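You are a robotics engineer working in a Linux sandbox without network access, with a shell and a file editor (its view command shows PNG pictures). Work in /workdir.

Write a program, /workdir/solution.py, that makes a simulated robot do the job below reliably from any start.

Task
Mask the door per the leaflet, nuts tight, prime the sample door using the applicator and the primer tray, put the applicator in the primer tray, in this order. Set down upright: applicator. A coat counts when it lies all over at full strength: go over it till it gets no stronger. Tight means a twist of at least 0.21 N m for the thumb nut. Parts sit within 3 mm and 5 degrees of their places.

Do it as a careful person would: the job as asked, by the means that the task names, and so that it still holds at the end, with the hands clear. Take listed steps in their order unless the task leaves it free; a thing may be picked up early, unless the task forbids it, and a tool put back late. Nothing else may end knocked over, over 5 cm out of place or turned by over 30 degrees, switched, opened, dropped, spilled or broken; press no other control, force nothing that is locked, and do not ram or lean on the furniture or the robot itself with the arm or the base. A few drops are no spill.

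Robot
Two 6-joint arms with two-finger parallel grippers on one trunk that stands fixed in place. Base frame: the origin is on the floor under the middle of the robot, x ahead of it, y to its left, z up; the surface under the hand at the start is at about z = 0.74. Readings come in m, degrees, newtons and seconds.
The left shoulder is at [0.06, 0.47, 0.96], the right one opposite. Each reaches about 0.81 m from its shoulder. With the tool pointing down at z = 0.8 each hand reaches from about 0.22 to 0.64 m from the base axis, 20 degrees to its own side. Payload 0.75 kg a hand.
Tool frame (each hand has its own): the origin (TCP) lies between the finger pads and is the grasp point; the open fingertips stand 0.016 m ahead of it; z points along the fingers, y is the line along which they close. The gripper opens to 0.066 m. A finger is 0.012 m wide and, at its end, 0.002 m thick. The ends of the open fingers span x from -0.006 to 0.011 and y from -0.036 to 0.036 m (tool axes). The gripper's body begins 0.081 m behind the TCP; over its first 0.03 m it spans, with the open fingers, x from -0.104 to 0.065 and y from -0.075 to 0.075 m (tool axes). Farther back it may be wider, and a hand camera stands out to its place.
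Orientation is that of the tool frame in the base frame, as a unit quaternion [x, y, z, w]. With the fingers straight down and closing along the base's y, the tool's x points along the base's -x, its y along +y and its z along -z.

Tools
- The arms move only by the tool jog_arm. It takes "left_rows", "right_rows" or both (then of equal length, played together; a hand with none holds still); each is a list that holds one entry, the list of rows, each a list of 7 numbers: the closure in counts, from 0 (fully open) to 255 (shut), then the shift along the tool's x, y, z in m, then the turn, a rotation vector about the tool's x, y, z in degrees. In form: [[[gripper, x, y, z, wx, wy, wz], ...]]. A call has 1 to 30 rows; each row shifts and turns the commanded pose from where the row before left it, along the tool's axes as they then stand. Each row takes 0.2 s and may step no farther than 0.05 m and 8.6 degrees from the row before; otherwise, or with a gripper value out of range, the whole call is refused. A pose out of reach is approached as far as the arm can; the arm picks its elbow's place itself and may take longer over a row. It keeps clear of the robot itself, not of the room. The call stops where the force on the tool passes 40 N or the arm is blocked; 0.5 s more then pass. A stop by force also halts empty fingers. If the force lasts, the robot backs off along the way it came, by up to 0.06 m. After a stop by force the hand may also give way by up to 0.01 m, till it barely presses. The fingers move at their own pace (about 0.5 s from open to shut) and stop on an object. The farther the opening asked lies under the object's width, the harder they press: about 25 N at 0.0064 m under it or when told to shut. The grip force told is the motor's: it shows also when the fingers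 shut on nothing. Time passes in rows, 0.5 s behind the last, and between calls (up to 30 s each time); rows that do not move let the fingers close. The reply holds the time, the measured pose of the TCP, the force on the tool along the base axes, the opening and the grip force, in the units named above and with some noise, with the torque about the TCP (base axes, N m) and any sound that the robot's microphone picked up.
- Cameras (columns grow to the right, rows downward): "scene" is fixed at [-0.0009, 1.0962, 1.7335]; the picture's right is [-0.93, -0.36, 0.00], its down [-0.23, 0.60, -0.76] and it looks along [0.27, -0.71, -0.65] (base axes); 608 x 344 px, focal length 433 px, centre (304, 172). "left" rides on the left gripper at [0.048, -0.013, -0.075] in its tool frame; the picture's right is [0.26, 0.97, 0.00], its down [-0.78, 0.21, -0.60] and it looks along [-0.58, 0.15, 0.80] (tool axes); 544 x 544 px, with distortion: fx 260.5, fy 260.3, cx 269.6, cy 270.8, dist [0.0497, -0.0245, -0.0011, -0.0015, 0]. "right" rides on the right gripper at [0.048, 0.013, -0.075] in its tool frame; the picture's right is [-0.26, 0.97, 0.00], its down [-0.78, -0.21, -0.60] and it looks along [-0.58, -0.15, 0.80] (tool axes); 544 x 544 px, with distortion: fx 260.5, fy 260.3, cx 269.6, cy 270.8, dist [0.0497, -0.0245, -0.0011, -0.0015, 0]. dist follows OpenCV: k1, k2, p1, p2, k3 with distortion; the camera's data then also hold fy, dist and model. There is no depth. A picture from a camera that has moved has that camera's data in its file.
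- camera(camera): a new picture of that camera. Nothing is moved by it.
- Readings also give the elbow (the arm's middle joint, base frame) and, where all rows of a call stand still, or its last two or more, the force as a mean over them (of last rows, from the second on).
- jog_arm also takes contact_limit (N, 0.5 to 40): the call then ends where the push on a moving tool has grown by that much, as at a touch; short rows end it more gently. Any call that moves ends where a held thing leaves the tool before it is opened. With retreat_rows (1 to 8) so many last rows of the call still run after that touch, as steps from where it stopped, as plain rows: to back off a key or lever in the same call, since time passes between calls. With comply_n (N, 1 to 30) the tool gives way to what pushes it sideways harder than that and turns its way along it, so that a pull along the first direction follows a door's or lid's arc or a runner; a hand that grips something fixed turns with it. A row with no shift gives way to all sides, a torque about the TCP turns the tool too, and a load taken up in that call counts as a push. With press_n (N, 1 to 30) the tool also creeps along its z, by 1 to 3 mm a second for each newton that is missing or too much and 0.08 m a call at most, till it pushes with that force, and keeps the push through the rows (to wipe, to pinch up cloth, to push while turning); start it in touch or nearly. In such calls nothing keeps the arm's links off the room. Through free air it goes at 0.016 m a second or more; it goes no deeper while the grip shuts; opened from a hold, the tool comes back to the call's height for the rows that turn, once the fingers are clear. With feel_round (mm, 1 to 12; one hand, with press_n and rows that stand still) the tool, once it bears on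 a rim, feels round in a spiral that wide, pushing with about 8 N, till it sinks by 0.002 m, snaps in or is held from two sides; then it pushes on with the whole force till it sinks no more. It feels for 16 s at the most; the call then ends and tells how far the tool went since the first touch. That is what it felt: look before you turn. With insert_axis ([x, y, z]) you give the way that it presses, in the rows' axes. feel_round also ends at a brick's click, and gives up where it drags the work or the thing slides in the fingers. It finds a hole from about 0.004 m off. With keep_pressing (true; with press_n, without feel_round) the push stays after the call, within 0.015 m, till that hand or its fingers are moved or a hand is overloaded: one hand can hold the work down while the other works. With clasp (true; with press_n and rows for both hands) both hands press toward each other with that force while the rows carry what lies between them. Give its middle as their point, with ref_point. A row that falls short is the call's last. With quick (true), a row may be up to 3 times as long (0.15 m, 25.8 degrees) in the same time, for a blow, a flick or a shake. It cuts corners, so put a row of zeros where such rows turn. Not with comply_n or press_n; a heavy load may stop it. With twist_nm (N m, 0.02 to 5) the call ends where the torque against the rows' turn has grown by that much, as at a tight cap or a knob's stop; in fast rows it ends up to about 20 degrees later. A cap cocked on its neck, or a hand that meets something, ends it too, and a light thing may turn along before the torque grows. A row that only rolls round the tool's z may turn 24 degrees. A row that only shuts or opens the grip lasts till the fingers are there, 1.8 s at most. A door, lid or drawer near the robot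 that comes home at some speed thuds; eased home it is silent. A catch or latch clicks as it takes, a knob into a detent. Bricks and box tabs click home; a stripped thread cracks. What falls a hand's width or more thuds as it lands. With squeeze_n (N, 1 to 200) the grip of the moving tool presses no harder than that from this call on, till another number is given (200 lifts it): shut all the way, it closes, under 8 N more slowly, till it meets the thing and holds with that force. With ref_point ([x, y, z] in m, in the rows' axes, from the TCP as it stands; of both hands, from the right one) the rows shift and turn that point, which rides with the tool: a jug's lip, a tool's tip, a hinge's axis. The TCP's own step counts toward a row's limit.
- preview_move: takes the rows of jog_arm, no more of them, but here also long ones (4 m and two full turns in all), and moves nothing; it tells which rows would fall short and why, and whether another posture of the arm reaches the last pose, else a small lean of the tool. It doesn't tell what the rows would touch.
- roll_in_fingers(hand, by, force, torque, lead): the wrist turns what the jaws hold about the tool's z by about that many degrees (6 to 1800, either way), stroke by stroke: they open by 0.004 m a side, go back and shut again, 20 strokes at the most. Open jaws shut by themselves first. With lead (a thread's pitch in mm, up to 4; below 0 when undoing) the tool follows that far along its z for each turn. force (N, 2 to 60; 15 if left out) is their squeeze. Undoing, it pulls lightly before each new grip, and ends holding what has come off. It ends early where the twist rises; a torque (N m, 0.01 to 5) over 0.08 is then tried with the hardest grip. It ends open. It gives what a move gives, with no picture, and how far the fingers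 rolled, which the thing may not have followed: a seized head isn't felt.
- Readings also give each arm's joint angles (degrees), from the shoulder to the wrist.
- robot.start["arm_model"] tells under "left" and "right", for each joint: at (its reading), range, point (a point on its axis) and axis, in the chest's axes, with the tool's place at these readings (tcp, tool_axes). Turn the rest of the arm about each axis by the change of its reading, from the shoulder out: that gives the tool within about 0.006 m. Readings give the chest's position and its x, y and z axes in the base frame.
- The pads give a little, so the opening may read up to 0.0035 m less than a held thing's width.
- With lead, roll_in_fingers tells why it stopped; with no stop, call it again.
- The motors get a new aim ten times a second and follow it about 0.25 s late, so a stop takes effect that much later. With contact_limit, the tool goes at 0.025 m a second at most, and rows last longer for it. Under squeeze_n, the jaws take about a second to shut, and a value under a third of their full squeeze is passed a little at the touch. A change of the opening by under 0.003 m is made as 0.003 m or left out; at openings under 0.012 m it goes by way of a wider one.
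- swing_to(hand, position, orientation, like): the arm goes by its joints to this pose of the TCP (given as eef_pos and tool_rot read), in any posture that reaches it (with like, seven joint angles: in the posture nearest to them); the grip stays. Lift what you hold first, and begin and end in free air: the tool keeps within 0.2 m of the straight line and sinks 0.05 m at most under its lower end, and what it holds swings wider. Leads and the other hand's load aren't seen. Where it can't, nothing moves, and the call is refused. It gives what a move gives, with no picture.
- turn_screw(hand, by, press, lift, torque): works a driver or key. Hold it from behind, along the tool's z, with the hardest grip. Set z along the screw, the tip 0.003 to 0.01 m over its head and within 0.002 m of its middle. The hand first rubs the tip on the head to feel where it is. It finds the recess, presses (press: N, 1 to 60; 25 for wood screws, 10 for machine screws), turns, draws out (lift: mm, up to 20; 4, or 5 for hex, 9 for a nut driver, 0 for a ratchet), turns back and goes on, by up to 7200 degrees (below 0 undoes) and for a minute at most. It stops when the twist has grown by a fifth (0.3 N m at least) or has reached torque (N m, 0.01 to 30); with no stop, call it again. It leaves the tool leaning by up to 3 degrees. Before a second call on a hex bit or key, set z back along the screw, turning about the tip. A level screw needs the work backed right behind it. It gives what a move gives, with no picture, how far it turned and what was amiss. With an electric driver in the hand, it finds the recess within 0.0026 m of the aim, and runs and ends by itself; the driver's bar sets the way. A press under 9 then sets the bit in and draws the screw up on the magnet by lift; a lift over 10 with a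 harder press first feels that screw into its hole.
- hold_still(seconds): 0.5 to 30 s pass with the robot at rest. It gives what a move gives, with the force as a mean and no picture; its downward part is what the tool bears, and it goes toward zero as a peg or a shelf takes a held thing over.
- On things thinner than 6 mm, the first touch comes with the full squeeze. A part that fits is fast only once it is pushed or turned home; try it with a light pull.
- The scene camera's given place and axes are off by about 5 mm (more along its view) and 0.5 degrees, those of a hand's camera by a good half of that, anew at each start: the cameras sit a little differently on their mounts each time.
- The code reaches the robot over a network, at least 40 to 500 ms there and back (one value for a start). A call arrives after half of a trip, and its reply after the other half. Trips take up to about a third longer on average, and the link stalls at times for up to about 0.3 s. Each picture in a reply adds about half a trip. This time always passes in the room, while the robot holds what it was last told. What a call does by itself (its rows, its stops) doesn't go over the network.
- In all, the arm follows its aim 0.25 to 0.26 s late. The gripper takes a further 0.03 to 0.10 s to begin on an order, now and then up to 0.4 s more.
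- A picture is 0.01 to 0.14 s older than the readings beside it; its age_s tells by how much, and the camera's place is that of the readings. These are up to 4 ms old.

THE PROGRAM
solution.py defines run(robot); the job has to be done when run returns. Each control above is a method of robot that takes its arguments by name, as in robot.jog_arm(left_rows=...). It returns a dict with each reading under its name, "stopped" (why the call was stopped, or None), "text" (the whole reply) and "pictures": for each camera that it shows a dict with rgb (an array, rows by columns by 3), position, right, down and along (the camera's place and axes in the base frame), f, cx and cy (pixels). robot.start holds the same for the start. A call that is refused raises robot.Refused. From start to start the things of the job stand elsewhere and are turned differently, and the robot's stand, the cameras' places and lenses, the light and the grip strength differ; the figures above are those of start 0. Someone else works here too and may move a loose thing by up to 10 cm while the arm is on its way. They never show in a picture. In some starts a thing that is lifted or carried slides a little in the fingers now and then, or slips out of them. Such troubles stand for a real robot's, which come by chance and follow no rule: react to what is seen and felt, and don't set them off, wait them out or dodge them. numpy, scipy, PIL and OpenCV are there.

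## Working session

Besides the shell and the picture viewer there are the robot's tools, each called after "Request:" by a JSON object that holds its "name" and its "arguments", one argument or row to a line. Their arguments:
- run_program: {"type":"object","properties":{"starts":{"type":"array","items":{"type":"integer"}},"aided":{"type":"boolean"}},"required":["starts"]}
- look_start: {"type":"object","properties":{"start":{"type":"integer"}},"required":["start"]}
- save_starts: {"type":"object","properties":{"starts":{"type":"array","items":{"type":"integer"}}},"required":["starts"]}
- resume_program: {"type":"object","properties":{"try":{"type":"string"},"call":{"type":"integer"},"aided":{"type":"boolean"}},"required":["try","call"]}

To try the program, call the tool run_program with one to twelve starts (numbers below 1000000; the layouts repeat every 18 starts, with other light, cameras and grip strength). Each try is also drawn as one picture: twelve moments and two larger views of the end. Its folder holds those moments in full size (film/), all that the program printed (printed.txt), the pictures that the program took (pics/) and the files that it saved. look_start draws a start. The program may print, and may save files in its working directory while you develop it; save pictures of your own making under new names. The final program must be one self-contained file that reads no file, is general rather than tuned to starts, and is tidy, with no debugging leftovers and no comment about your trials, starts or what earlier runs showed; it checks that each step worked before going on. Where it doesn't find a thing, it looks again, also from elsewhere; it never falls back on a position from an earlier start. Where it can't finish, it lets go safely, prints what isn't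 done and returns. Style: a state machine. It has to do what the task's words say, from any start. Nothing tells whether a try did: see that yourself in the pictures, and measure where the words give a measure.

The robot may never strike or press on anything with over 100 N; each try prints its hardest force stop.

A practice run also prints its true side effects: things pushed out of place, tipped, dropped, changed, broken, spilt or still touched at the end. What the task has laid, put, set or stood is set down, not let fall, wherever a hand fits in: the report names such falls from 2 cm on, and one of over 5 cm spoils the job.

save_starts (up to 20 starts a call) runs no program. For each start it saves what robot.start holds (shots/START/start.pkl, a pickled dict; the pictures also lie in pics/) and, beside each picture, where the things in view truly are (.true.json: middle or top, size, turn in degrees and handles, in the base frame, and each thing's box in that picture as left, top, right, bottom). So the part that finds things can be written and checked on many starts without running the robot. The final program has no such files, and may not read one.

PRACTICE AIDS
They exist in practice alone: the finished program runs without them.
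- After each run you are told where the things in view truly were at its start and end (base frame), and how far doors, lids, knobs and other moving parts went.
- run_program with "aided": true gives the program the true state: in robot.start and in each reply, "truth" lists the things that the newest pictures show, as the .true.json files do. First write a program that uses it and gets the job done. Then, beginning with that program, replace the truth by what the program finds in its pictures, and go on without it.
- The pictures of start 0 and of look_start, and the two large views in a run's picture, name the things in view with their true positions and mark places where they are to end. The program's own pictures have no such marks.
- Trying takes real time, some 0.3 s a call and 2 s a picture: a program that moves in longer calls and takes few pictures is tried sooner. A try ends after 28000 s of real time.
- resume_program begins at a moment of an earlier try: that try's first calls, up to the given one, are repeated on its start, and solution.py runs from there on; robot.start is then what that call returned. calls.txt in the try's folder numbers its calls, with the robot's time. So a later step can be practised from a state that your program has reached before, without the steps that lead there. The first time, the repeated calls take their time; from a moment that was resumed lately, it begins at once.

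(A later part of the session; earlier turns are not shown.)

```bash
cd /workdir && ls && ls src dev && wc -l src/*.py && cat dev/mk2.sh
```

```text
dev
mont.py
out.txt
pics
runs
shots
solution.py
src
start0
view
dev:
base.py
cal.pkl
cam.pkl
e2.py
e3.py
e4.py
e41.py
e42.py
e43.py
e44.py
e45.py
e46.py
e50.py
e51.py
e52.py
e53.py
e54.py
e55.py
ed.py
errs.pkl
kin.py
lay.py
m1.py
m10.py
m11.py
m12.py
m13.py
m14.py
m15.py
m2.py
m3.py
m4.py
m5.py
m6.py
m7.py
m8.py
m9.py
mk.sh
mk2.sh
off.py
p1.py
p2.py
p3.py
p4.py
p5.py
p6.py
p7.py
p8.py
p9.py
plot.py
show.sh
src_v1
src_v2
src_v3
src_v4
src_v5
src_v6
src_v7
src_v8
t1.py
t10.py
t11.py
t12.py
t13.py
t14.py
t15.py
t16.py
t17.py
t18.py
t19.py
t2.py
t20.py
t21.py
t22.py
t23.py
t24.py
t25.py
t26.py
t27.py
t28.py
t29.py
t3.py
t30.py
t31.py
t32.py
t33.py
t34.py
t35.py
t4.py
t40.py
t41.py
t42.py
t43.py
t44.py
t45.py
t46.py
t47.py
t48.py
t5.py
t50.py
t51.py
t52.py
t53.py
t54.py
t55.py
t56.py
t57.py
t58.py
t59.py
t6.py
t60.py
t61.py
t7.py
t8.py
t9.py
util.py
vis.py
x1.py
x10.py
x11.py
x12.py
x13.py
x14.py
x15.py
x2.py
x3.py
x4.py
x5.py
x6.py
x7.py
x8.py
x9.py
x_cal.py
x_coat.py
x_log.py
y_log.py
z_drop.py
z_drop2.py

src:
a_geo.py
b_shapes.py
c_eye.py
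d_arm.py
e_bench.py
f_cell.py
g_job.py
  157 src/a_geo.py
   92 src/b_shapes.py
  224 src/c_eye.py
  251 src/d_arm.py
  286 src/e_bench.py
  340 src/f_cell.py
  472 src/g_job.py
 1822 total
#!/bin/bash
# concatenate source modules (and an experiment) into one program
cd /workdir; cat "$@" | grep -v -E '^from [a-z]_[a-z]+ import' > solution.py
```

```bash
cd /workdir && cat src/a_geo.py && cat src/b_*.py
```

```text
"""Masks the sample door, tightens the thumb nuts, primes the panel and puts the applicator in the tray.

Lengths are in metres, angles in radians. The work frame has its origin on the table under the middle of
the door, x away from the robot, y to its left and z up.
"""
import contextlib
import copy
import enum
import functools
import itertools

import cv2
import numpy as np
from scipy.optimize import least_squares
from scipy.spatial.transform import Rotation

DEG = np.pi / 180
UP = np.array([0.0, 0.0, 1.0])


class Trouble(Exception):
    """A step did not work out."""


class Stopped(Trouble):
    """A move was cut short."""


# ---------------------------------------------------------------- geometry

def rot_x(a):
    c, s = np.cos(a), np.sin(a)
    return np.array([[1, 0, 0], [0, c, -s], [0, s, c]])


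def rot_y(a):
    c, s = np.cos(a), np.sin(a)
    return np.array([[c, 0, s], [0, 1, 0], [-s, 0, c]])


def rot_z(a):
    c, s = np.cos(a), np.sin(a)
    return np.array([[c, -s, 0], [s, c, 0], [0, 0, 1]])


def frame(rot=np.eye(3), at=(0, 0, 0)):
    pose = np.eye(4)
    pose[:3, :3], pose[:3, 3] = rot, at
    return pose


def inverse(pose):
    return frame(pose[:3, :3].T, -pose[:3, :3].T @ pose[:3, 3])


def apply(pose, points):
    return np.asarray(points) @ pose[:3, :3].T + pose[:3, 3]


def turn_of(vector):
    return cv2.Rodrigues(np.asarray(vector, float))[0]


def vector_of(rot):
    return Rotation.from_matrix(rot).as_rotvec()


def nudged(pose, change):
    """The pose shifted by change[:3] and turned by change[3:] about its own origin, in the outer axes."""
    return frame(turn_of(change[3:]) @ pose[:3, :3], pose[:3, 3] + change[:3])


def change_of(start, end):
    return np.r_[end[:3, 3] - start[:3, 3], vector_of(end[:3, :3] @ start[:3, :3].T)]


def shifted(pose, by):
    return frame(pose[:3, :3], pose[:3, 3] + by)


def line(start, end, step):
    """Poses along a straight move, a step apart."""
    change = change_of(start, end)
    count = 1 + int(max(np.linalg.norm(change[:3]), 0.15 * np.linalg.norm(change[3:])) / step)
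    return [nudged(start, change * k / count) for k in range(1, count + 1)]


def spiral(radii, depths, turns):
    """Shifts that wind round the upright, eight to a turn, from the first radius and depth to the last."""
    part = np.linspace(0, 1, round(8 * turns))
    radius, angle = np.interp(part, (0, 1), radii), 2 * np.pi * turns * part
    return np.c_[radius * np.cos(angle), radius * np.sin(angle), -np.interp(part, (0, 1), depths)]


def unit(vector):
    return vector / np.linalg.norm(vector, axis=-1, keepdims=True)


def pointing(heading, lean=0.0, bank=0.0):
    """Tool axes: fingers down, leaning toward the heading, with the camera on the side they come from."""
    return rot_z(heading) @ rot_y(-lean) @ rot_x(bank) @ np.diag([-1.0, 1.0, -1.0])


# ---------------------------------------------------------------- kinematics, from the shoulder

UPPER_ARM, FOREARM, HAND_LENGTH = np.array([0.0595, 0.0, 0.3]), 0.3, 0.1998
UPPER_LENGTH, UPPER_BEND = np.linalg.norm(UPPER_ARM), np.arctan2(UPPER_ARM[0], UPPER_ARM[2])
JOINT_LOW = np.array([-120, -95, 28, -160, 14, -165]) * DEG
JOINT_HIGH = np.array([120, 66, 160, 160, 120, 165]) * DEG


def linkage(q):
    """The tool's pose, and a point on and the direction of each joint's axis."""
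    r0 = rot_z(q[0])
    r1 = r0 @ rot_y(q[1])
    r2 = r1 @ rot_y(q[2])
    r3 = r2 @ rot_z(q[3])
    r4 = r3 @ rot_y(q[4])
    elbow = r1 @ UPPER_ARM
    wrist = elbow + FOREARM * r2[:, 2]
    points = np.array([np.zeros(3), np.zeros(3), elbow, wrist, wrist, wrist])
    axes = np.array([UP, r0[:, 1], r0[:, 1], r2[:, 2], r3[:, 1], r4[:, 2]])
    return frame(r4 @ rot_z(q[5]), wrist + HAND_LENGTH * r4[:, 2]), points, axes


def forward(q):
    return linkage(q)[0]


def jacobian(q):
    tool, points, axes = linkage(q)
    return np.vstack([np.cross(axes, tool[:3, 3] - points).T, axes.T])


def backward(tool):
    """The joint angles for a pose of the tool, elbow up; None where it is too far."""
    wrist = tool[:3, 3] - HAND_LENGTH * tool[:3, 2]
    span = np.linalg.norm(wrist)
    if not 0.05 < span < UPPER_LENGTH + FOREARM:
        return None
    lift = np.arccos((UPPER_LENGTH ** 2 + span ** 2 - FOREARM ** 2) / (2 * UPPER_LENGTH * span))
    bend = np.arccos((span ** 2 - UPPER_LENGTH ** 2 - FOREARM ** 2) / (2 * UPPER_LENGTH * FOREARM))
    q0 = np.arctan2(wrist[1], wrist[0])
    q1 = np.arctan2(np.hypot(wrist[0], wrist[1]), wrist[2]) - lift - UPPER_BEND
    q2 = bend + UPPER_BEND
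    m = (rot_z(q0) @ rot_y(q1 + q2)).T @ tool[:3, :3]
    return np.array([q0, q1, q2, np.arctan2(m[1, 2], m[0, 2]), np.arccos(np.clip(m[2, 2], -1, 1)),
                     np.arctan2(m[2, 1], -m[2, 0])])


def gravity_load(q):
    """Roughly the torque of the arm's own weight at each joint."""
    tool, points, axes = linkage(q)
    centres = np.array([points[2] / 2, (points[2] + points[3]) / 2, points[3] + 0.08 * tool[:3, 2]])
    carried = np.array([[7.8, 6.9, 7.8]] * 2 + [[0, 6.9, 7.8]] + [[0, 0, 7.8]] * 3)
    lever = carried @ centres - carried.sum(1)[:, None] * points
    return lever[:, 0] * axes[:, 1] - lever[:, 1] * axes[:, 0]
from a_geo import *


# ---------------------------------------------------------------- shapes

def rectangle(length, width, x=0.0, y=0.0):
    return np.array([(-1, -1), (1, -1), (1, 1), (-1, 1)]) * (length / 2, width / 2) + (x, y)


def rounded(length, width, radius):
    turns = (np.arange(4)[:, None] + [0, 0.5, 1] + 2) * np.pi / 2
    arcs = radius * np.stack([np.cos(turns), np.sin(turns)], -1)
    return (rectangle(length - 2 * radius, width - 2 * radius)[:, None] + arcs).reshape(-1, 2)


def circle(diameter, x=0.0, y=0.0, corners=20):
    a = np.arange(corners) * 2 * np.pi / corners
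    return np.c_[np.cos(a), np.sin(a)] * diameter / 2 + (x, y)


def edge(start, end, outward, face_a, face_b):
    """Samples along an edge: place, direction, the side away from the colour, and its two faces' normals."""
    count = max(1, int(np.linalg.norm(end - start) / 0.003))
    places = start + np.outer((np.arange(count) + 0.5) / count, end - start)
    return np.array([(p, unit(end - start), outward, face_a, face_b) for p in places])


def sides(polygon):
    """Each side of a polygon as its ends and its outward normal; a clockwise polygon is a hole."""
    ends = np.c_[polygon, np.zeros(len(polygon))]
    return [(a, b, unit(np.cross(b - a, UP))) for a, b in zip(ends, np.roll(ends, -1, 0))]


def prism_edges(polygon, low, high, upright=True, rounding=0.0):
    """Samples along the edges of an upright prism whose top edges may be rounded."""
    walls = sides(polygon)
    slopes = np.array([(0, 0, 22.5), (22.5, 45, 67.5), (67.5, 90, 90)] if rounding else [(0, 45, 90)]) * DEG
    found = []
    for (a, b, out), (_, _, before) in zip(walls, walls[-1:] + walls[:-1]):
        for angles in slopes:
            below, normal, above = np.outer(np.cos(angles), out) + np.outer(np.sin(angles), UP)
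            rise = high * UP + rounding * (normal - out - UP)
            found.append(edge(a + rise, b + rise, normal, below, above))
        found.append(edge(a + low * UP, b + low * UP, out - UP, out, -UP))
        if upright:
            found.append(edge(a + low * UP, a + (high - rounding) * UP, out + before, out, before))
    return np.concatenate(found)


def flat_edges(polygon, height):
    return np.concatenate([edge(a + height * UP, b + height * UP, out, UP, -UP) for a, b, out in sides(polygon)])


class Shape:
    """A thing of one colour made of upright prisms, each given as polygon, foot and top.

    Holes go through the first prism. Marks are further borders of the colour, lines are steps within it.
    """

    def __init__(self, colour, prisms, holes=(), marks=(), edges=None, lines=None, roundings=(0, 0)):
        self.colour, self.prisms, self.lines = colour, prisms, lines
        self.detail = 8 if holes else 4  # how many pixels off the marks may be sought
        outer = [prism_edges(*prism, rounding=rounding) for prism, rounding in zip(prisms, roundings)]
        self.solids = [e[:, 0] for e in outer]
        self.edges = np.concatenate(outer) if edges is None else edges
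        self.holes = np.array([(x, y, prisms[0][2] - PLATE) for x, y in holes] or [(0, 0, 0)])
        self.marks = [*marks, *(prism_edges(circle(0.009, x, y, 10)[::-1], *prisms[0][1:], False) for x, y in holes)]
        self.face = flat_edges(prisms[0][0], prisms[0][2])[:, 0]
        self.points = np.concatenate([s[::max(1, len(s) // 120)] for s in self.solids])
        self.boxes = [(np.r_[p.min(0), low], np.r_[p.max(0), high]) for p, low, high in prisms]


DOOR_TOP, PANEL_TOP, PLATE = 0.030, 0.024, 0.003
PANEL = np.array([0.090, 0.150])
POST_X, PIN_Y, PIN_TOP, STUD_TOP = 0.108, 0.100, 0.0465, 0.050
DOOR = Shape('wood', [(rectangle(0.180, 0.240), 0.012, DOOR_TOP)],
             edges=flat_edges(rectangle(0.179, 0.239), DOOR_TOP),
             lines=flat_edges(rectangle(*PANEL + 0.0005)[::-1], DOOR_TOP))
END_SHIELD = Shape('blue', [(rectangle(0.244, 0.050), 0.0015, PLATE), (rectangle(0.054, 0.013), PLATE, 0.021)],
                   [(x, 0) for x in (-POST_X, POST_X)])
HOLE_Y, HANDLE_Y = 0.0245, -0.0205
SIDE_SHIELD = Shape('orange', [(rectangle(0.250, 0.077), 0.0045, 2 * PLATE),
                               (rectangle(0.058, 0.014, 0, HANDLE_Y), 2 * PLATE, 0.022)],
                    [(x, HOLE_Y) for x in (-PIN_Y, 0, PIN_Y)])
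NUT = Shape('black', [(circle(0.0277), 0.0175, 0.028), (circle(0.0175), 0.0, 0.0175)],
            marks=[flat_edges(circle(0.0085, corners=12), 0.028)])
PAD = np.array([0.060, 0.040])
APPLICATOR = Shape('green', [(rounded(*PAD, 0.002), 0.010, 0.016), (rounded(0.044, 0.022, 0.004), 0.016, 0.058)],
                   roundings=(0.002, 0.004))
PRIMER, PRIMER_TOP = np.array([0.103, 0.093]), 0.010
TRAY = Shape('black', [(rounded(0.110, 0.100, 0.007), 0.002, 0.018)],
             marks=[prism_edges(rectangle(*PRIMER)[::-1], PRIMER_TOP - 0.0015, 0.018, False)])
```

```bash
cd /workdir && cat src/c_eye.py
```

```text
from b_shapes import *


# ---------------------------------------------------------------- seeing

def camera_pose(picture):
    u, _, vt = np.linalg.svd(np.c_[picture['right'], picture['down'], picture['along']])
    return frame(u @ vt, picture['position'])


def chroma(rgb):
    """Log ratios of red and of blue to green, and the brightness."""
    level = np.log(cv2.GaussianBlur(rgb.astype(np.float32), (0, 0), 0.8) + 8)
    return level[..., 0] - level[..., 1], level[..., 2] - level[..., 1], np.exp(level.mean(2)) - 8


def colour_cast(rgb):
    """The chroma and the brightness of the greys that fill most of a picture of the room."""
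    red, blue, light = chroma(rgb)
    lit = np.dstack([red, blue, light])[(light > 62) & (light < 227)]
    cast = np.median(lit, 0)
    for _ in range(3):
        cast = np.median(lit[np.linalg.norm(lit[:, :2] - cast[:2], axis=1) < 0.1], 0)
    return cast


def sample(image, pixels, outside=0, mode=cv2.INTER_LINEAR):
    pixels = pixels.astype(np.float32)
    return cv2.remap(image, pixels[..., 0], pixels[..., 1], mode, borderValue=outside)


def grown(mask, size):
    return cv2.dilate(mask.astype(np.uint8), np.ones((size, size), np.uint8)) > 0


class View:
    """A picture freed of lens distortion and colour cast, with its camera's pose in the work frame."""

    def __init__(self, picture, pose, cast):
        self.pose = pose
        self.focal = np.array([picture['f'], picture.get('fy', picture['f'])])
        self.centre = np.array([picture['cx'], picture['cy']])
        matrix = np.array([[self.focal[0], 0, self.centre[0]], [0, self.focal[1], self.centre[1]], [0, 0, 1]])
        self.size = picture['rgb'].shape[:2]
        maps = cv2.initUndistortRectifyMap(matrix, np.array(picture.get('dist', np.zeros(5)), float), None,
                                           matrix, self.size[::-1], cv2.CV_32FC1)
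        self.rgb = cv2.remap(picture['rgb'], *maps, cv2.INTER_CUBIC)
        self.blind = grown(cv2.remap(np.ones(self.size, np.uint8), *maps, cv2.INTER_NEAREST) == 0, 7)
        self.balance = np.float32(np.exp([-cast[0], 0, -cast[1]]))
        red, blue, light = chroma(self.rgb)
        red, blue, warm = red - cast[0], blue - cast[1], red - blue - cast[0] + cast[1]
        wood = (warm > 0.16) & (warm < 0.7) & (blue < -0.1) & (red > -0.03) & (light > 70)
        wood |= (self.rgb[..., :2].min(2) > 240) & (blue < -0.05) & (warm < 0.7)  # overexposed
        if wood.any():
            wood &= light > 0.66 * np.percentile(light[wood], 70)
        plain = np.hypot(red, blue) < 0.3
        value = cv2.GaussianBlur(self.rgb * self.balance, (0, 0), 0.8).max(2)
        lit = np.float32(value > 0.65 * cast[2]) + 0.01
        around = cv2.blur(value * lit, (121, 121)) / cv2.blur(lit, (121, 121))
        gleaming = (red > 0.24) & (blue < -0.1) & (light > 170) | (blue < -0.25) & (self.rgb[..., 0] > 240)
        mirroring = (red > 0.1) & (value < 0.6 * cast[2])  # black next to a side shield
        self.masks = {'wood': wood,
                      'black': plain & (value < np.maximum(0.78 * around, 0.45 * cast[2])) | mirroring,
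                      'orange': (blue < -0.25) & (warm > 0.62) & (red > 0.2) & (light > 35) | gleaming,
                      'blue': (warm < -0.24) & (blue > 0.14) & (light > 45),
                      'green': (red + blue < -0.33) & (red < np.where(light < 120, -0.06, -0.15)) & (light > 30),
                      'pale': plain & (light > 0.8 * cast[2])}
        self.dark = grown(~grown(~plain | (light > 58), 7), 9)

    def past(self, solids):
        """This view, taking what these bodies cover as unseen."""
        view = copy.copy(self)
        view.blind = self.blind | grown(self.cover(solids), 9)
        return view

    def hidden(self, colour):
        """Where a thing of this colour could be without showing."""
        return self.blind if colour in ('black', 'pale') else self.blind & ~self.masks[colour] | self.dark

    def contrast(self, colour, pixels):
        """Is greater at pixels of this colour than at those round it."""
        r, g, b = np.moveaxis(sample(self.rgb, pixels, mode=cv2.INTER_CUBIC) * self.balance, -1, 0)
        return {'wood': 0.6 * r + 0.4 * g, 'blue': b - r, 'orange': r - b, 'green': g - (r + b) / 2,
                'black': -np.max([r, g, b], 0)}[colour]

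    def project(self, points):
        """Pixels and depths of points."""
        seen = (points - self.pose[:3, 3]) @ self.pose[:3, :3]
        return seen[..., :2] / np.maximum(seen[..., 2:], 1e-4) * self.focal + self.centre, seen[..., 2]

    def cover(self, solids):
        """The mask of convex bodies, each given by points on its edges."""
        mask = np.zeros(self.size, np.uint8)
        for solid in solids:
            pixels, depth = self.project(solid)
            pixels = pixels[(depth > 0.004) & (np.abs(pixels).max(1) < 20000)]
            if len(pixels) > 2:
                cv2.fillConvexPoly(mask, cv2.convexHull(np.round(pixels * 8).astype(np.int32)), 1, shift=3)
        return mask > 0

    def outline(self, edges, pose):
        """Of these edge samples, those on the outline: their places, pixels and outward normals."""
        eye = apply(inverse(pose), self.pose[:3, 3]) - edges[:, 0]
        edges = edges[(eye * edges[:, 3]).sum(1) * (eye * edges[:, 4]).sum(1) < 0]
        pixels, depth = self.project(apply(pose, edges[:, 0]))
        along, outward = (self.project(apply(pose, edges[:, 0] + 1e-4 * edges[:, k]))[0] - pixels for k in (1, 2))
        normals = unit(along[:, ::-1] * (1, -1) + 1e-12)
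        normals *= np.sign((normals * outward).sum(1))[:, None]
        inside = (depth > 0.02) & (pixels > 4).all(1) & (pixels < np.array(self.size[::-1]) - 5).all(1)
        return edges[inside, 0], pixels[inside], normals[inside]

    def match(self, shape, pose, reach):
        """Pairs samples of the shape's outline with the nearest edges of its colour.

        Gives the places on the shape, the pixels found, the normals, and how many samples should show.
        """
        def across(pixels, steps):
            return pixels[:, None] + np.asarray(steps, float)[:, None] * normals[:, None]

        places, pixels, normals = self.outline(shape.edges, pose)
        if len(places) and len(shape.solids) > 1:
            body = self.cover([apply(pose, s) for s in shape.solids]).astype(np.float32)
            clear = sample(body, across(pixels, [2.5]))[:, 0] < 0.5
            places, pixels, normals = places[clear], pixels[clear], normals[clear]
        extras = [self.outline(mark, pose) for mark in shape.marks] if reach <= shape.detail else []
        searched = len(places) + sum(len(e[0]) for e in extras)
        if shape.lines is not None and reach <= 4:
            extras.append(self.outline(shape.lines, pose))
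        places, pixels, normals = (np.concatenate(x) for x in zip((places, pixels, normals), *extras))
        if not len(places):
            return places, pixels, normals, 0
        hidden, colour = (m.astype(np.float32) for m in (self.hidden(shape.colour), self.masks[shape.colour]))
        due = (sample(hidden, across(pixels, [-3, 0, 3]), 1).max(1) < 0.01).sum()
        steps = np.arange(-reach - 2, reach + 3.0)
        inside = sample(colour, across(pixels, steps)) > 0.5
        ends = inside[:, :-3] & inside[:, 1:-2] & ~inside[:, 2:-1] & ~inside[:, 3:]
        if shape.colour == 'black':  # it may gleam and its shadow is as dark, so only sharp edges tell
            value = 20 - self.contrast('black', across(pixels, steps))
            rise = value[:, 3:] / value[:, :-3]
            ends = (rise > 1.2) & (rise == cv2.dilate(rise, np.ones((1, 5), np.uint8)))
        distance = np.where(ends, steps[1:-2] + 0.5, 1e3)
        distance = distance[np.arange(len(places)), np.abs(distance).argmin(1)]
        distance[searched:] = np.where(inside[searched:, reach - 1], 0, 1e3)
        good = distance < 1e3
        pixels = pixels + (good * distance)[:, None] * normals
        good &= sample(hidden, across(pixels, [-3, 0, 3]), 1).max(1) < 0.01
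        steps = np.arange(-4, 4.01, 0.25)
        profile = sum(self.contrast(shape.colour, across(pixels + k * normals[:, ::-1] * (1, -1), steps))
                      for k in (-0.8, 0, 0.8)) / 3
        slope = profile[:, :-4] - profile[:, 4:]
        good &= slope.max(1) > 6
        slope = np.maximum(slope - 0.5 * slope.max(1, keepdims=True), 0)
        pixels = pixels + (slope @ steps[2:-2] / (slope.sum(1) + 1e-9))[:, None] * normals
        return places[good], pixels[good], normals[good], due


class Fit:
    """The pose at which a shape's outline lies on the edges of its colour in some views.

    The spread tells how far the guess may be off, along and about the given axes.
    """

    def __init__(self, shape, guess, views, spread, reaches=(16, 8, 4, 3), axes=np.eye(3)):
        self.pose, self.count, self.share = guess, 0, 0.0
        scaled = np.kron(np.eye(2), axes) / spread
        prior = scaled @ scaled.T
        for reach in np.repeat(reaches, 2):
            matches = [view.match(shape, self.pose, reach) for view in views]
            if sum(len(m[0]) for m in matches) < 8:
                return
            scale = max(0.5, reach / 6)
            for _ in range(4):
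                misses, slopes = (np.concatenate(x) for x in zip(*map(self.misfit, views, matches)))
                weighted = slopes.T / (scale ** 2 + misses ** 2)
                self.information = weighted @ slopes
                pull = weighted @ misses + prior @ change_of(guess, self.pose)
                self.pose = nudged(self.pose, -np.linalg.solve(self.information + prior, pull))
        self.count = int((np.abs(misses) < 1.2).sum())
        self.share = self.count / max(1, sum(m[3] for m in matches))

    @property
    def sound(self):
        return self.count >= 12 and self.share > 0.35

    def misfit(self, view, match):
        places, found, normals, _ = match
        points = apply(self.pose, places)
        pixels, depth = view.project(points)
        pull = np.c_[normals * view.focal, -((pixels - view.centre) * normals).sum(1)] / depth[:, None]
        pull = pull @ view.pose[:3, :3].T
        return ((pixels - found) * normals).sum(1), np.c_[pull, np.cross(points - self.pose[:3, 3], pull)]


def evidence(views, colour, height, low, high, cell):
    """A map of a level plane: up to 1 where the views show the colour, down to -1 where they show another."""
    grid = np.stack(np.meshgrid(*(np.arange(a, b, cell) for a, b in zip(low, high)), [height], indexing='ij'), -1)
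    votes, voters = np.zeros((2,) + grid.shape[:2], np.float32)
    for view in views:
        pixels, depth = view.project(grid[:, :, 0])
        seen = (depth > 0.03) & (sample(view.hidden(colour).astype(np.float32), pixels, 1) < 0.5)
        votes += seen * (2 * sample(view.masks[colour].astype(np.float32), pixels) - 1)
        voters += seen
    return votes / np.maximum(voters, 1)


def best_places(views, colour, polygon, height, low, high, yaws, count, cell=0.003):
    """Where on a level plane the colour best fills the polygon and ends at its rim: scores and poses."""
    chart = evidence(views, colour, height, low, high, cell)
    half = int(np.linalg.norm(polygon, axis=1).max() / cell) + 5
    scores = []
    for yaw in yaws:
        inner = np.zeros((2 * half + 1,) * 2, np.uint8)
        corners = polygon @ rot_z(yaw)[:2, :2].T / cell + half
        cv2.fillConvexPoly(inner, np.round(corners[:, ::-1] * 8).astype(np.int32), 1, shift=3)
        rim = grown(inner, 7) & ~grown(inner, 3)
        pattern = 0.65 * inner / inner.sum() - 0.35 * rim / rim.sum()
        scores.append(cv2.filter2D(chart, -1, pattern.astype(np.float32), borderType=cv2.BORDER_CONSTANT))
    best, turn = np.max(scores, 0), np.argmax(scores, 0)
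    found = []
    for _ in range(count):
        i, j = np.unravel_index(best.argmax(), best.shape)
        found.append((best[i, j], frame(rot_z(yaws[turn[i, j]]), (low[0] + i * cell, low[1] + j * cell, 0))))
        cv2.circle(best, (int(j), int(i)), int(0.7 * np.ptp(polygon, axis=0).min() / cell), -1.0, -1)
    return found
```

```bash
cd /workdir && cat src/d_arm.py
```

```text
from c_eye import *


# ---------------------------------------------------------------- one arm

OPEN_WIDTH = 0.066
CAMERA_PLACE = np.array([0.0482, -0.0128, -0.0746])  # in the left tool's frame; the right one is its mirror image


def lofted(sections, spacing):
    """Points on the skin of a body along the tool's z, given by sections (z, x0, x1, y0, y1)."""
    sections = np.array(sections)
    points = []
    for near, far in zip(sections, sections[1:]):
        for z, x0, x1, y0, y1 in np.linspace(near, far, 2 + int(abs(far[0] - near[0]) / spacing)):
            xs, ys = (np.linspace(a, b, 2 + int((b - a) / spacing)) for a, b in ((x0, x1), (y0, y1)))
            points += [(x, y, z) for x in xs for y in ys if x in (x0, x1) or y in (y0, y1) or z == sections[0, 0]]
    return np.unique(np.round(points, 5), axis=0)


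FINGER = lofted([(0.016, -0.003, 0.009, 0.0, 0.003), (-0.036, -0.014, 0.018, 0.002, 0.028)], 0.006)
KNUCKLE = lofted([(-0.036, -0.014, 0.018, 0.002, 0.028), (-0.050, -0.017, 0.031, 0.003, 0.031),
                  (-0.081, -0.021, 0.026, 0.004, 0.035)], 0.012)
RAIL = lofted([(-0.064, -0.03, -0.02, -0.08, 0.08), (-0.1, -0.03, -0.02, -0.08, 0.08)], 0.02)
BODY = np.concatenate([lofted([(near, *span), (far, *span)], 0.018) for near, far, *span in (
    (-0.081, -0.105, -0.024, 0.024, -0.075, 0.075), (-0.081, -0.150, -0.104, -0.030, -0.026, 0.026),
    (-0.070, -0.105, 0.030, 0.065, -0.030, 0.030), (-0.105, -0.230, -0.030, 0.030, -0.030, 0.030))])


def finger_solids(width):
    return [(part + (0, width / 2, 0)) * (1, side, 1) for part in (FINGER, KNUCKLE) for side in (1, -1)]


@functools.lru_cache(None)
def hand_points(width):
    """Points on the hand, each with the room that it wants besides as a fourth number."""
    parts = zip(finger_solids(width) + [BODY], (0, 0, 0.003, 0.003, 0.007))
    return np.concatenate([np.c_[points, np.full(len(points), room)] for points, room in parts])


def closure_for(width):
    return int(np.clip(round(255 * (1 - width / OPEN_WIDTH)), 0, 255))


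class Arm:
    """An arm with its hand camera: corrects its readings by a calibration and leads its joints past friction."""

    # Joint zeros, shoulder place and tilt, camera mount, sag of the joints under load.
    USUAL = np.r_[np.zeros(17), np.array([0, -0.02, -0.09, -0.19, -0.09, 0]) * DEG]
    SPREAD = np.r_[np.array([3, 1.5, 1, 3, 2, 2.5]) * DEG, 0.03, 0.03, 0.005, [0.5 * DEG] * 2,
                   [0.004] * 3, [0.25 * DEG] * 3, np.array([1e-3, 0.03, 0.08, 0.15, 0.1, 1e-3]) * DEG]
    GIVE = np.array([0.45, 0.41, 0.23, 2.0, 0.62, 0.0]) * DEG  # of the joints' drives, per newton metre

    def __init__(self, robot, name, base):
        self.robot, self.name = robot, name
        self.side = 1 if name == 'left' else -1
        self.shoulder = np.array(robot.start['arm_model'][name]['point'][1])
        self.base = base
        self.errors = self.USUAL.copy()
        self.sightings = []
        self.closure = self.closure_sent = 0
        self.parked = False
        self.load = self.grasp = self.hold = None
        self.note(robot.start)
        picture = robot.start['pictures'][name]
        tool, camera = self.root @ forward(self.read), camera_pose(picture)
        self.mount = frame(tool[:3, :3].T @ camera[:3, :3], CAMERA_PLACE * (1, self.side, 1))
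        self.camera_offset = (camera - tool @ self.mount)[:3, 3]  # between the pictures' data and the readings
        self.cast = colour_cast(picture['rgb'])
        self.aim = self.read.copy()

    def note(self, reply):
        """Takes in the readings of a reply, merging the joint angles and the pose for their digits."""
        self.reply = reply
        self.root = frame(np.array(reply['chest axes']).T, reply['chest position']) @ frame(at=self.shoulder)
        q = np.delete(reply[f'{self.name}_joint angles'], 2) * DEG * np.where([1, 0, 0, 1, 0, 1], -self.side, 1)
        tool = frame(Rotation.from_quat(reply[f'{self.name}_tool_rot']).as_matrix(), reply[f'{self.name}_eef_pos'])
        weight = np.repeat([10.0, 0.9], 3)
        slopes = jacobian(q) * weight[:, None]
        miss = change_of(forward(q), inverse(self.root) @ tool) * weight
        self.read = q + np.linalg.solve(slopes.T @ slopes + np.eye(6), slopes.T @ miss)
        self.width = reply[f'{self.name}_width']

    # -- calibration

    def true_joints(self, read, errors):
        return read + errors[:6] + errors[17:] * gravity_load(read)

    def true_root(self, errors):
        return nudged(self.base @ self.root, np.r_[errors[6:11], 0])

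    def tool_at(self, read, errors=None):
        errors = self.errors if errors is None else errors
        return self.true_root(errors) @ forward(self.true_joints(read, errors))

    def camera_at(self, read, errors=None):
        errors = self.errors if errors is None else errors
        return self.tool_at(read, errors) @ nudged(self.mount, errors[11:17])

    @property
    def tool(self):
        return self.tool_at(self.read)

    def solve(self, tool, leeway=0.0):
        """The readings at which the tool truly has this pose; None where the arm cannot get there."""
        q = backward(inverse(self.true_root(self.errors)) @ tool)
        if q is None:
            return None
        read = 2 * q - self.true_joints(q, self.errors)
        return read if (read > JOINT_LOW - leeway).all() and (read < JOINT_HIGH + leeway).all() else None

    def bearing(self, point):
        """The heading from the shoulder to a point."""
        x, y, _ = point - self.true_root(self.errors)[:3, 3]
        return np.arctan2(y, x)

    def nearest(self, tool, leeway):
        """The readings for this pose, drawn in toward the shoulder as far as need be."""
        inward = -rot_z(self.bearing(tool[:3, 3]))[:, 0]
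        reads = (self.solve(shifted(tool, pull * inward), leeway) for pull in 0.001 * np.arange(11) ** 2)
        return next((read for read in reads if read is not None), None)

    def calibrate(self):
        """Fits the errors of the arm and its camera to all its sightings of the door."""
        def misses(scaled):
            errors = self.USUAL + scaled * self.SPREAD
            return np.concatenate([scaled] + [weight @ change_of(np.eye(4), self.camera_at(read, errors) @ door)
                                              for read, door, weight in self.sightings])

        result = least_squares(misses, (self.errors - self.USUAL) / self.SPREAD, loss='soft_l1', f_scale=2, max_nfev=15)
        self.errors = self.USUAL + result.x * self.SPREAD

    def sight(self, view, fit):
        doubt = 4 * np.linalg.inv(fit.information + np.eye(6)) + np.diag(np.repeat([2e-4, 8e-4], 3) ** 2)
        self.sightings.append((view.read, inverse(view.pose) @ fit.pose, np.linalg.cholesky(np.linalg.inv(doubt)).T))
        self.calibrate()

    def look(self):
        picture = self.robot.camera(camera=self.name)['pictures'][self.name]
        read = backward(inverse(self.root) @ shifted(camera_pose(picture), -self.camera_offset) @ inverse(self.mount))
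        view = View(picture, self.camera_at(read), self.cast)
        view.read = read
        return view.past([apply(self.tool_at(read), s) for s in finger_solids(self.width) + [RAIL]])

    # -- motion

    def slack(self, q):
        """How far the command lies from each joint when its friction bears nothing."""
        load = gravity_load(q)
        return np.array([0, 0.17 - 0.185 * load[1], -0.15, -load[3], -0.11 - 0.5 * load[4], 0]) * DEG

    def breakaway(self, q, way):
        """How much farther it must lie for the joint to move this way."""
        load = gravity_load(q)[1]
        rising = [0.16, 0.35 + 0.066 * load, 0.38, 0.18, 0.25, 0.08]
        falling = [0.17, 0.3 + 0.15 * load, 0.42, 0.18, 0.26, 0.08]
        return way * np.where(way > 0, rising, falling) * DEG

    def felt_aim(self):
        """Where the command stands, judged from the motors' force."""
        _, points, axes = linkage(self.read)
        force = self.reply.get(f'{self.name}_mean force', self.reply[f'{self.name}_contact_force'])
        strain = np.cross(axes, points[3] - points) @ force + axes @ self.reply[f'{self.name}_ft_torque']
        return self.read + self.slack(self.read) - strain * self.GIVE

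    def send(self, aims):
        """Plays commanded joint angles as rows, after the fingers have gone to their closure."""
        rows, last = [[self.closure] + [0.0] * 6] * (self.closure != self.closure_sent), forward(self.aim)
        for aim in aims:
            step = inverse(last) @ forward(aim)
            turn = vector_of(step[:3, :3])
            parts = 1 + int(max(np.linalg.norm(step[:3, 3]) / 0.049, np.linalg.norm(turn) / (8.5 * DEG)))
            for k in range(parts):
                shift = turn_of(-turn * k / parts) @ step[:3, 3] / parts
                rows.append([self.closure, *np.round(np.r_[shift, turn / parts / DEG], 7).tolist()])
            last = forward(aim)
        self.aim, self.closure_sent, self.parked = np.array(aims[-1]), self.closure, False
        for k in range(0, len(rows), 30):
            self.note(self.robot.jog_arm(**{f'{self.name}_rows': [rows[k:k + 30]]}))
            if self.reply['stopped']:
                self.aim = self.felt_aim()
                raise Stopped(f'the {self.name} arm was stopped: {self.reply["stopped"]}')

    def led(self, path):
        """The commands that take the joints through these readings."""
        aims, far, way = [], self.read, np.zeros(6)
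        for q in path:
            way = np.where(np.abs(q - far) > 0.06 * DEG, np.sign(q - far), way)
            far = np.where((q - far) * way > 0, q, far)
            aims.append(q + self.slack(q) + self.breakaway(q, way))
        return aims

    def play(self, path, rest=True, free=True):
        """Moves through joint readings, one a row; at rest no joint is left creeping.

        Only in free air does the motors' force tell where the command stands.
        """
        if free:
            self.aim = self.felt_aim()
        aims = self.led(path)
        if rest:
            aims += [aims[-1]] * 2 + [path[-1] + self.slack(path[-1])] * 4
        self.send(aims)

    def swing(self, stops, pace=1.0, rest=True):
        """Goes by the joints from stop to stop, easing into each."""
        path = []
        for start, end in zip([self.read, *stops], stops):
            places = [forward(q)[:3, 3] for q in np.linspace(start, end, 9)]
            length = np.linalg.norm(np.diff(places, axis=0), axis=1).sum()
            count = 2 + int(max(length / 0.028, np.abs(end - start).max() / (5 * DEG)) / pace)
            path += list(start + np.outer(1 - np.cos(np.arange(1, count + 1) * np.pi / count), end - start) / 2)
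        self.play(path, rest)

    def trace(self, poses, **options):
        """Moves the tool through these poses, one a row."""
        path = [self.nearest(pose, 6 * DEG) for pose in poses]
        if any(q is None for q in path):
            raise Trouble(f'the {self.name} arm does not reach')
        self.play(path, **options)

    def glide(self, end, step=0.006, **options):
        self.trace(line(self.tool, end, step), **options)

    def settle(self, goal, tolerance, point=np.zeros(3), swivel=0.03, tries=6):
        """Corrects with as few joints as will do, till a point that rides with the tool is at its place.

        An error of heading counts as a shift at the swivel's distance.
        """
        weight = np.array([1, 1, 0.5, 0.035, 0.035, swivel])
        for _ in range(tries):
            tool = self.tool
            miss = change_of(tool @ frame(at=point), goal @ frame(at=point)) * weight
            if np.linalg.norm(miss) < tolerance:
                return True
            slopes = np.array([change_of(tool @ frame(at=point), self.tool_at(self.read + 1e-4 * e) @ frame(at=point))
                               for e in np.eye(6)]).T * 1e4 * weight[:, None]
            options = []
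            for used in itertools.product((0, 1), (0, 1) if abs(miss[2]) > 0.0015 else (0,), *[(0, 1)] * 4):
                step = np.linalg.lstsq(slopes * used, miss, rcond=1e-6)[0] * used
                options.append((np.sum((slopes @ step - miss) ** 2) + sum(used) * 0.00025 ** 2, step))
            self.play([self.read + min(options, key=lambda option: option[0])[1]])
        return False

    @property
    def holding(self):
        return self.load is not None and self.width > self.grasp.span - 0.006

    def grip(self, width):
        self.closure = closure_for(width)
        self.send([self.aim] * 2)
```

```bash
cd /workdir && cat src/e_bench.py
```

```text
from d_arm import *


# ---------------------------------------------------------------- things and the room between them

class Grasp:
    """A way to hold a thing: the tool's pose in the thing's frame, and the thing's width there."""

    def __init__(self, kind, heading, lean, span, drawback):
        axes = pointing(heading, lean)
        self.tool = frame(axes, kind.grip - axes @ kind.pad)
        self.heading, self.lean, self.span = heading, lean, span
        self.opening = min(OPEN_WIDTH, span + 0.022)
        self.usual = -45 * DEG < lean < 60 * DEG  # the others are for a thing that has toppled
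        self.cost = drawback + 0.5 * (lean / (45 * DEG)) ** 2 + 8 * (not self.usual)


class Kind:
    """A sort of thing. The pad point of the fingers goes to its grip point; it looks the same after a period.

    When it falls, it may topple by one of the given turns.
    """

    def __init__(self, name, count, shape, period, grip=None, pad=None, ways=(), topples=()):
        self.name, self.count, self.shape, self.period = name, count, shape, period
        self.rests = [np.eye(4)]
        for turn in topples:
            points = shape.points @ turn.T
            self.rests.append(frame(turn, -np.r_[points.mean(0)[:2], points[:, 2].min()]))
        self.grip, self.pad = np.array(grip), np.array(pad)
        leans = range(-77, 78, 7) if topples else range(-42, 57, 7)
        self.grasps = sorted((Grasp(self, heading * DEG, lean * DEG, span, drawback) for heading, span, drawback in ways
                              for lean in leans), key=lambda grasp: grasp.cost)

    def alike(self, pose, period=None):
        """This pose turned about its upright by each number of periods."""
        return [pose @ frame(rot_z(turn)) for turn in np.arange(0, 359 * DEG, period or self.period or 20 * DEG)]


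END = Kind('end shield', 2, END_SHIELD, 180 * DEG, (0, 0, 0.013), (0.003, 0, 0.012), [(0, 0.013, 0)])
SIDE = Kind('side shield', 2, SIDE_SHIELD, 360 * DEG, (0, HANDLE_Y, 0.015), (0.003, 0, 0.012),
            [(0, 0.014, 0), (180, 0.014, 0)])
THUMB_NUT = Kind('thumb nut', 2, NUT, 0, (0, 0, 0.0228), (0.002, 0, 0.008),
                 [(0, 0.0277, 0)], [rot_y(74 * DEG), rot_y(180 * DEG)])
PAD_TOOL = Kind('applicator', 1, APPLICATOR, 180 * DEG, (0, 0, 0.040), (0.003, 0, 0.004),
                [(0, 0.022, 0), (90, 0.044, 0.3)], [rot_x(102 * DEG), rot_y(101 * DEG)])
PRIMER_TRAY = Kind('primer tray', 1, TRAY, 180 * DEG)
KINDS = (SIDE, END, PRIMER_TRAY, PAD_TOOL, THUMB_NUT)


class Thing:
    def __init__(self, kind, pose):
        self.kind, self.pose = kind, pose
        self.mounted = self.wet = False

    def solids(self):
        return [apply(self.pose, solid) for solid in self.kind.shape.solids]

    def boxes(self):
        return [(self.pose, low, high) for low, high in self.kind.shape.boxes]


class Space:
    """The room over the table that some boxes leave; each box is a pose with a low and a high corner."""

    def __init__(self, boxes):
        self.boxes = boxes
        self.axes = np.array([pose[:3, :3] for pose, _, _ in boxes])
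        self.middles = np.array([apply(pose, np.add(low, high) / 2) for pose, low, high in boxes])
        self.halves = np.array([np.subtract(high, low) / 2 for _, low, high in boxes])
        self.extents = np.einsum('bij,bj->bi', np.abs(self.axes), self.halves) + 0.04

    def clearance(self, pose, points, table=True):
        """The least gap, up to 0.03, that these points leave beyond the room they want."""
        room, points = points[:, 3], apply(pose, points[:, :3])
        gap = min(0.03, (points[:, 2] - room).min()) if table else 0.03
        near = ((self.middles + self.extents > points.min(0)) & (self.middles - self.extents < points.max(0))).all(1)
        for axes, middle, half in zip(self.axes[near], self.middles[near], self.halves[near]):
            beyond = np.abs((points - middle) @ axes) - half
            distance = np.linalg.norm(np.maximum(beyond, 0), axis=1) + np.minimum(beyond.max(1), 0)
            gap = min(gap, (distance - room).min())
        return gap


def fixed_boxes(base):
    """The jig with its door and posts, and the robot's own stand."""
    boxes = [(np.eye(4), (-0.120, -0.125, 0), (0.120, 0.125, 0.012)),
             (np.eye(4), (-0.098, -0.125, 0), (0.098, 0.125, DOOR_TOP)),
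             (base, (-0.3, -0.6, 0.5), (0.19, 0.6, 0.82))]
    for x, y in itertools.product((-POST_X, POST_X), (-PIN_Y, 0, PIN_Y)):
        boxes += [(frame(at=(x, y, 0)), (-0.009, -0.009, 0), (0.009, 0.009, DOOR_TOP)),
                  (frame(at=(x, y, 0)), (-0.004, -0.004, 0), (0.004, 0.004, STUD_TOP))]
    return boxes


# ---------------------------------------------------------------- finding

TABLE_LOW, TABLE_HIGH = np.array([-0.23, -0.58]), np.array([0.40, 0.68])
FLOORS = (0, PRIMER_TOP, PANEL_TOP, DOOR_TOP + 2 * PLATE, STUD_TOP)
LEVEL, ASKEW = (0.001, 0.005, 0.005), (0.008, 0.15, 0.15)  # how far the height and the tilt of a guess may be off
CLEAR_FIT = 0.65


def filled(shape, pose, views):
    """The share of a shape's visible area that has its colour; a mere sliver of it counts for little."""
    right = total = 20
    for view in views:
        body = view.cover([apply(pose, s) for s in shape.solids])
        area, sliver = ~grown(~body, 3) & ~view.hidden(shape.colour), 0.003 * body.sum()
        if shape.colour == 'black':
            area &= ~view.cover([apply(pose, shape.face)])
        if shape.colour == 'orange':  # where it gleams, it looks like wood or paler
            area &= view.masks['orange'] | ~view.masks['wood'] & (view.rgb[..., 0] < 245)
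        right, total = right + sliver + (area & view.masks[shape.colour]).sum(), total + sliver + area.sum()
    return right / total


def wrong_way_round(shape, pose, views):
    """Tells whether the colour is stronger at a shape's holes than across its long axis from them."""
    spots = apply(pose, [shape.holes * (1, side, 1) + PLATE * UP for side in (1, -1)])
    strength = np.full(2, 50.0)
    for view in views:
        pixels, depth = view.project(spots)
        seen = ((depth > 0.03) & (sample(view.blind.astype(np.float32), pixels, 1) < 0.01)).all(0)
        strength += np.maximum(view.contrast(shape.colour, pixels)[:, seen], 0).sum(1)
    return strength[0] > 1.15 * strength[1]


def refit(kind, guess, views, reaches=(16, 8, 4, 3), doubt=LEVEL):
    """The fit of a thing that rests near this pose, or None if the views do not show it there."""
    turning = 0.2 if kind.period or guess[2, 2] < 0.9 else 1e-4
    fit = Fit(kind.shape, guess, views, [0.02, 0.02, *doubt, turning], reaches)
    fill = filled(kind.shape, fit.pose, views)
    fit.quality = fit.share * fill
    return fit if fit.sound and fill > 0.65 and not wrong_way_round(kind.shape, fit.pose, views) else None


def clearest(views, point, count):
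    """The nearest views that show this point."""
    def shows(view):
        pixel, depth = view.project(point)
        return depth > 0.05 and sample(view.blind.astype(np.float32), pixel[None, None], 1)[0, 0] < 0.5

    return sorted(filter(shows, views), key=lambda view: np.linalg.norm(view.pose[:3, 3] - point))[:count]


def likely_places(kind, views, rest, low=TABLE_LOW, high=TABLE_HIGH):
    """Poses at which the views may show a thing of this kind: the resting pose, shifted and turned on its level."""
    colour, points, level = kind.shape.colour, np.concatenate(kind.shape.solids), kind.shape.prisms[0][2]
    yaws, count = (np.arange(0, 180, 4) * DEG, 5) if kind.period else ([0.0], 16)
    turns = np.arange(0, max(kind.period - DEG, DEG), 180 * DEG)
    if kind is PRIMER_TRAY:
        colour, level, turns = 'pale', PRIMER_TOP, (0, 90 * DEG)
        points = np.c_[rectangle(0.096, 0.086), [level] * 4]
    if rest[2, 2] < 0.9:
        count, turns = 5, np.arange(8) * 45 * DEG
    polygon = cv2.convexHull(np.float32(apply(rest, points)[:, :2]))[:, 0]
    places = best_places(views, colour, polygon, apply(rest, level * UP)[2], low, high, yaws, count)
    return [place @ frame(rot_z(turn)) @ rest for score, place in places if score > 0.25 for turn in turns]


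def leaflet_boxes(views):
    """The leaflet leans back from the pale strip at its foot."""
    _, foot = best_places(views, 'pale', rectangle(0.012, 0.42), 0.006, (0.15, -0.42), (0.36, 0.42),
                          np.arange(-20, 21, 2) * DEG, 1)[0]
    return [(foot @ frame(rot_y(27 * DEG)), (-0.012, -0.23, 0), (0.1, 0.23, 0.31))]


# ---------------------------------------------------------------- planning

REGRASP_COST = 2.8
CRUISE_HEIGHT = 0.068  # clears any loose thing, wherever it may have been moved


def effort(read):
    """Grows as joints come near their limits."""
    if read is None:
        return np.inf
    margin = np.minimum(read - JOINT_LOW, JOINT_HIGH - read) / DEG
    return (np.exp(-margin / 12) + 2 * np.exp(-margin / 4)).sum()


def backed_off(tool):
    return shifted(tool, 0.02 * UP - 0.045 * tool[:3, 2])


def strain_at(arm, tool):
    """How awkward it is to work with the tool at this pose; infinite where the arm cannot."""
    cost = effort(arm.solve(tool)) if tool[2, 2] < -0.3 else np.inf
    return cost if cost < np.inf and arm.solve(shifted(tool, 0.03 * UP)) is not None else np.inf


def tightness(tool, opening, space):
    """How cramped the open hand is on its way to this pose; infinite where it would touch something."""
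    hand, back = hand_points(opening), backed_off(tool)
    gap = space.clearance(tool, hand)
    if gap > 0.001:
        gap = min(gap, space.clearance((tool + back) / 2, hand), space.clearance(back, hand))
    return np.exp(-gap / 0.003) if gap > 0.001 else np.inf


def cheapest(options, surcharge):
    """Of options that begin with their cost, the one that costs least with its surcharge; None if none will do."""
    best = (np.inf,)
    for option in sorted(options, key=lambda option: option[0]):
        if option[0] >= best[0]:
            break
        total = option[0] + surcharge(*option[1:])
        if total < best[0]:
            best = (total, *option[1:])
    return best if best[0] < np.inf else None


class Station:
    """Where a thing is to be worked with: choices, each a list of its poses that all have to be within reach."""

    def __init__(self, choices, space):
        self.choices, self.space = choices, space
        self.known = {}

    def best(self, arm, grasp):
        """The cost and the poses of the choice that is easiest with this arm and grasp."""
        if (arm, grasp) not in self.known:
            options = [(max(strain_at(arm, pose @ grasp.tool) for pose in poses), poses) for poses in self.choices]
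            self.known[arm, grasp] = cheapest(options, lambda poses: max(
                tightness(pose @ grasp.tool, grasp.opening, self.space) for pose in poses)) or (np.inf, None)
        return self.known[arm, grasp]


def best_leg(arms, kind, stations, later=()):
    """Cost, arm and grasp that serve these stations best without letting go, and the later ones if they can."""
    best = np.inf, None, None
    for grasp, arm in itertools.product(kind.grasps, arms):
        cost = grasp.cost
        for station, most in [(s, np.inf) for s in stations] + [(s, REGRASP_COST) for s in later]:
            if cost < best[0]:
                cost += min(most, station.best(arm, grasp)[0])
        if cost < best[0]:
            best = cost, arm, grasp
    return best


def sighted(arm, axes, target, distance):
    """The tool's pose with these axes at which its camera sees the target past the fingers."""
    return frame(axes, target - axes @ (arm.mount[:3, 3] + distance * np.array([-0.28, 0, 0.96])))


def viewpoint(arm, space, target, distance, lean=10 * DEG, swerve=0.0):
    """A free pose for a look at the target, as near as can be to this lean and this swerve from the arm's line."""
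    options = []
    for more, turn in itertools.product(np.arange(-20, 46, 10) * DEG, np.arange(-80, 81, 20) * DEG):
        tool = sighted(arm, pointing(arm.bearing(target) + swerve + turn, lean + more), target, distance)
        options.append((effort(arm.solve(tool)) + more ** 2 + 0.5 * turn ** 2, tool))
    best = cheapest(options, lambda tool: 0 if space.clearance(tool, hand_points(OPEN_WIDTH)) > 0.025 else np.inf)


def route(arm, goal, space, points):
    """The lowest way to a pose on which these points of the tool and its load stay clear, as joint readings.

    Next to a tight start or goal it may be as tight as there.
    """
    def between(first, last):
        count = 3 + int(np.abs(last - first).max() / (2.5 * DEG))
        return [arm.tool_at(read) for read in np.linspace(first, last, count)]

    def lowest(tool):
        return apply(tool, points[:, :3])[:, 2].min()

    def clear(tool, widening):
        wanted = [gap + widening * max(0, np.linalg.norm((tool - end)[:2, 3]) - 0.03) for end, gap in ends]
        return space.clearance(tool, points) >= min(0.02, *wanted)

    ends = [(tool, space.clearance(tool, points) - 0.002) for tool in (arm.tool, goal)]
    last = arm.nearest(goal, 4 * DEG)
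    if last is None:
        raise Trouble(f'the {arm.name} arm does not reach')
    hang = max(end[2, 3] - lowest(end) for end, _ in ends)
    for widening, height in itertools.product((0.2, 0.05, 0), np.arange(CRUISE_HEIGHT + hang, 0.42, 0.012)):
        up, over = (arm.nearest(shifted(end, (height - end[2, 3]) * UP), 4 * DEG) if end[2, 3] < height else read
                    for (end, _), read in zip(ends, (arm.read, last)))
        if up is not None and over is not None and min(map(lowest, between(up, over))) > CRUISE_HEIGHT - 0.006:
            legs = [(a, b) for a, b in itertools.pairwise([arm.read, up, over, last]) if a is not b]
            if all(clear(tool, widening) for leg in legs for tool in between(*leg)):
                return [stop for _, stop in legs]
    raise Trouble(f'there is no free way for the {arm.name} arm')
```

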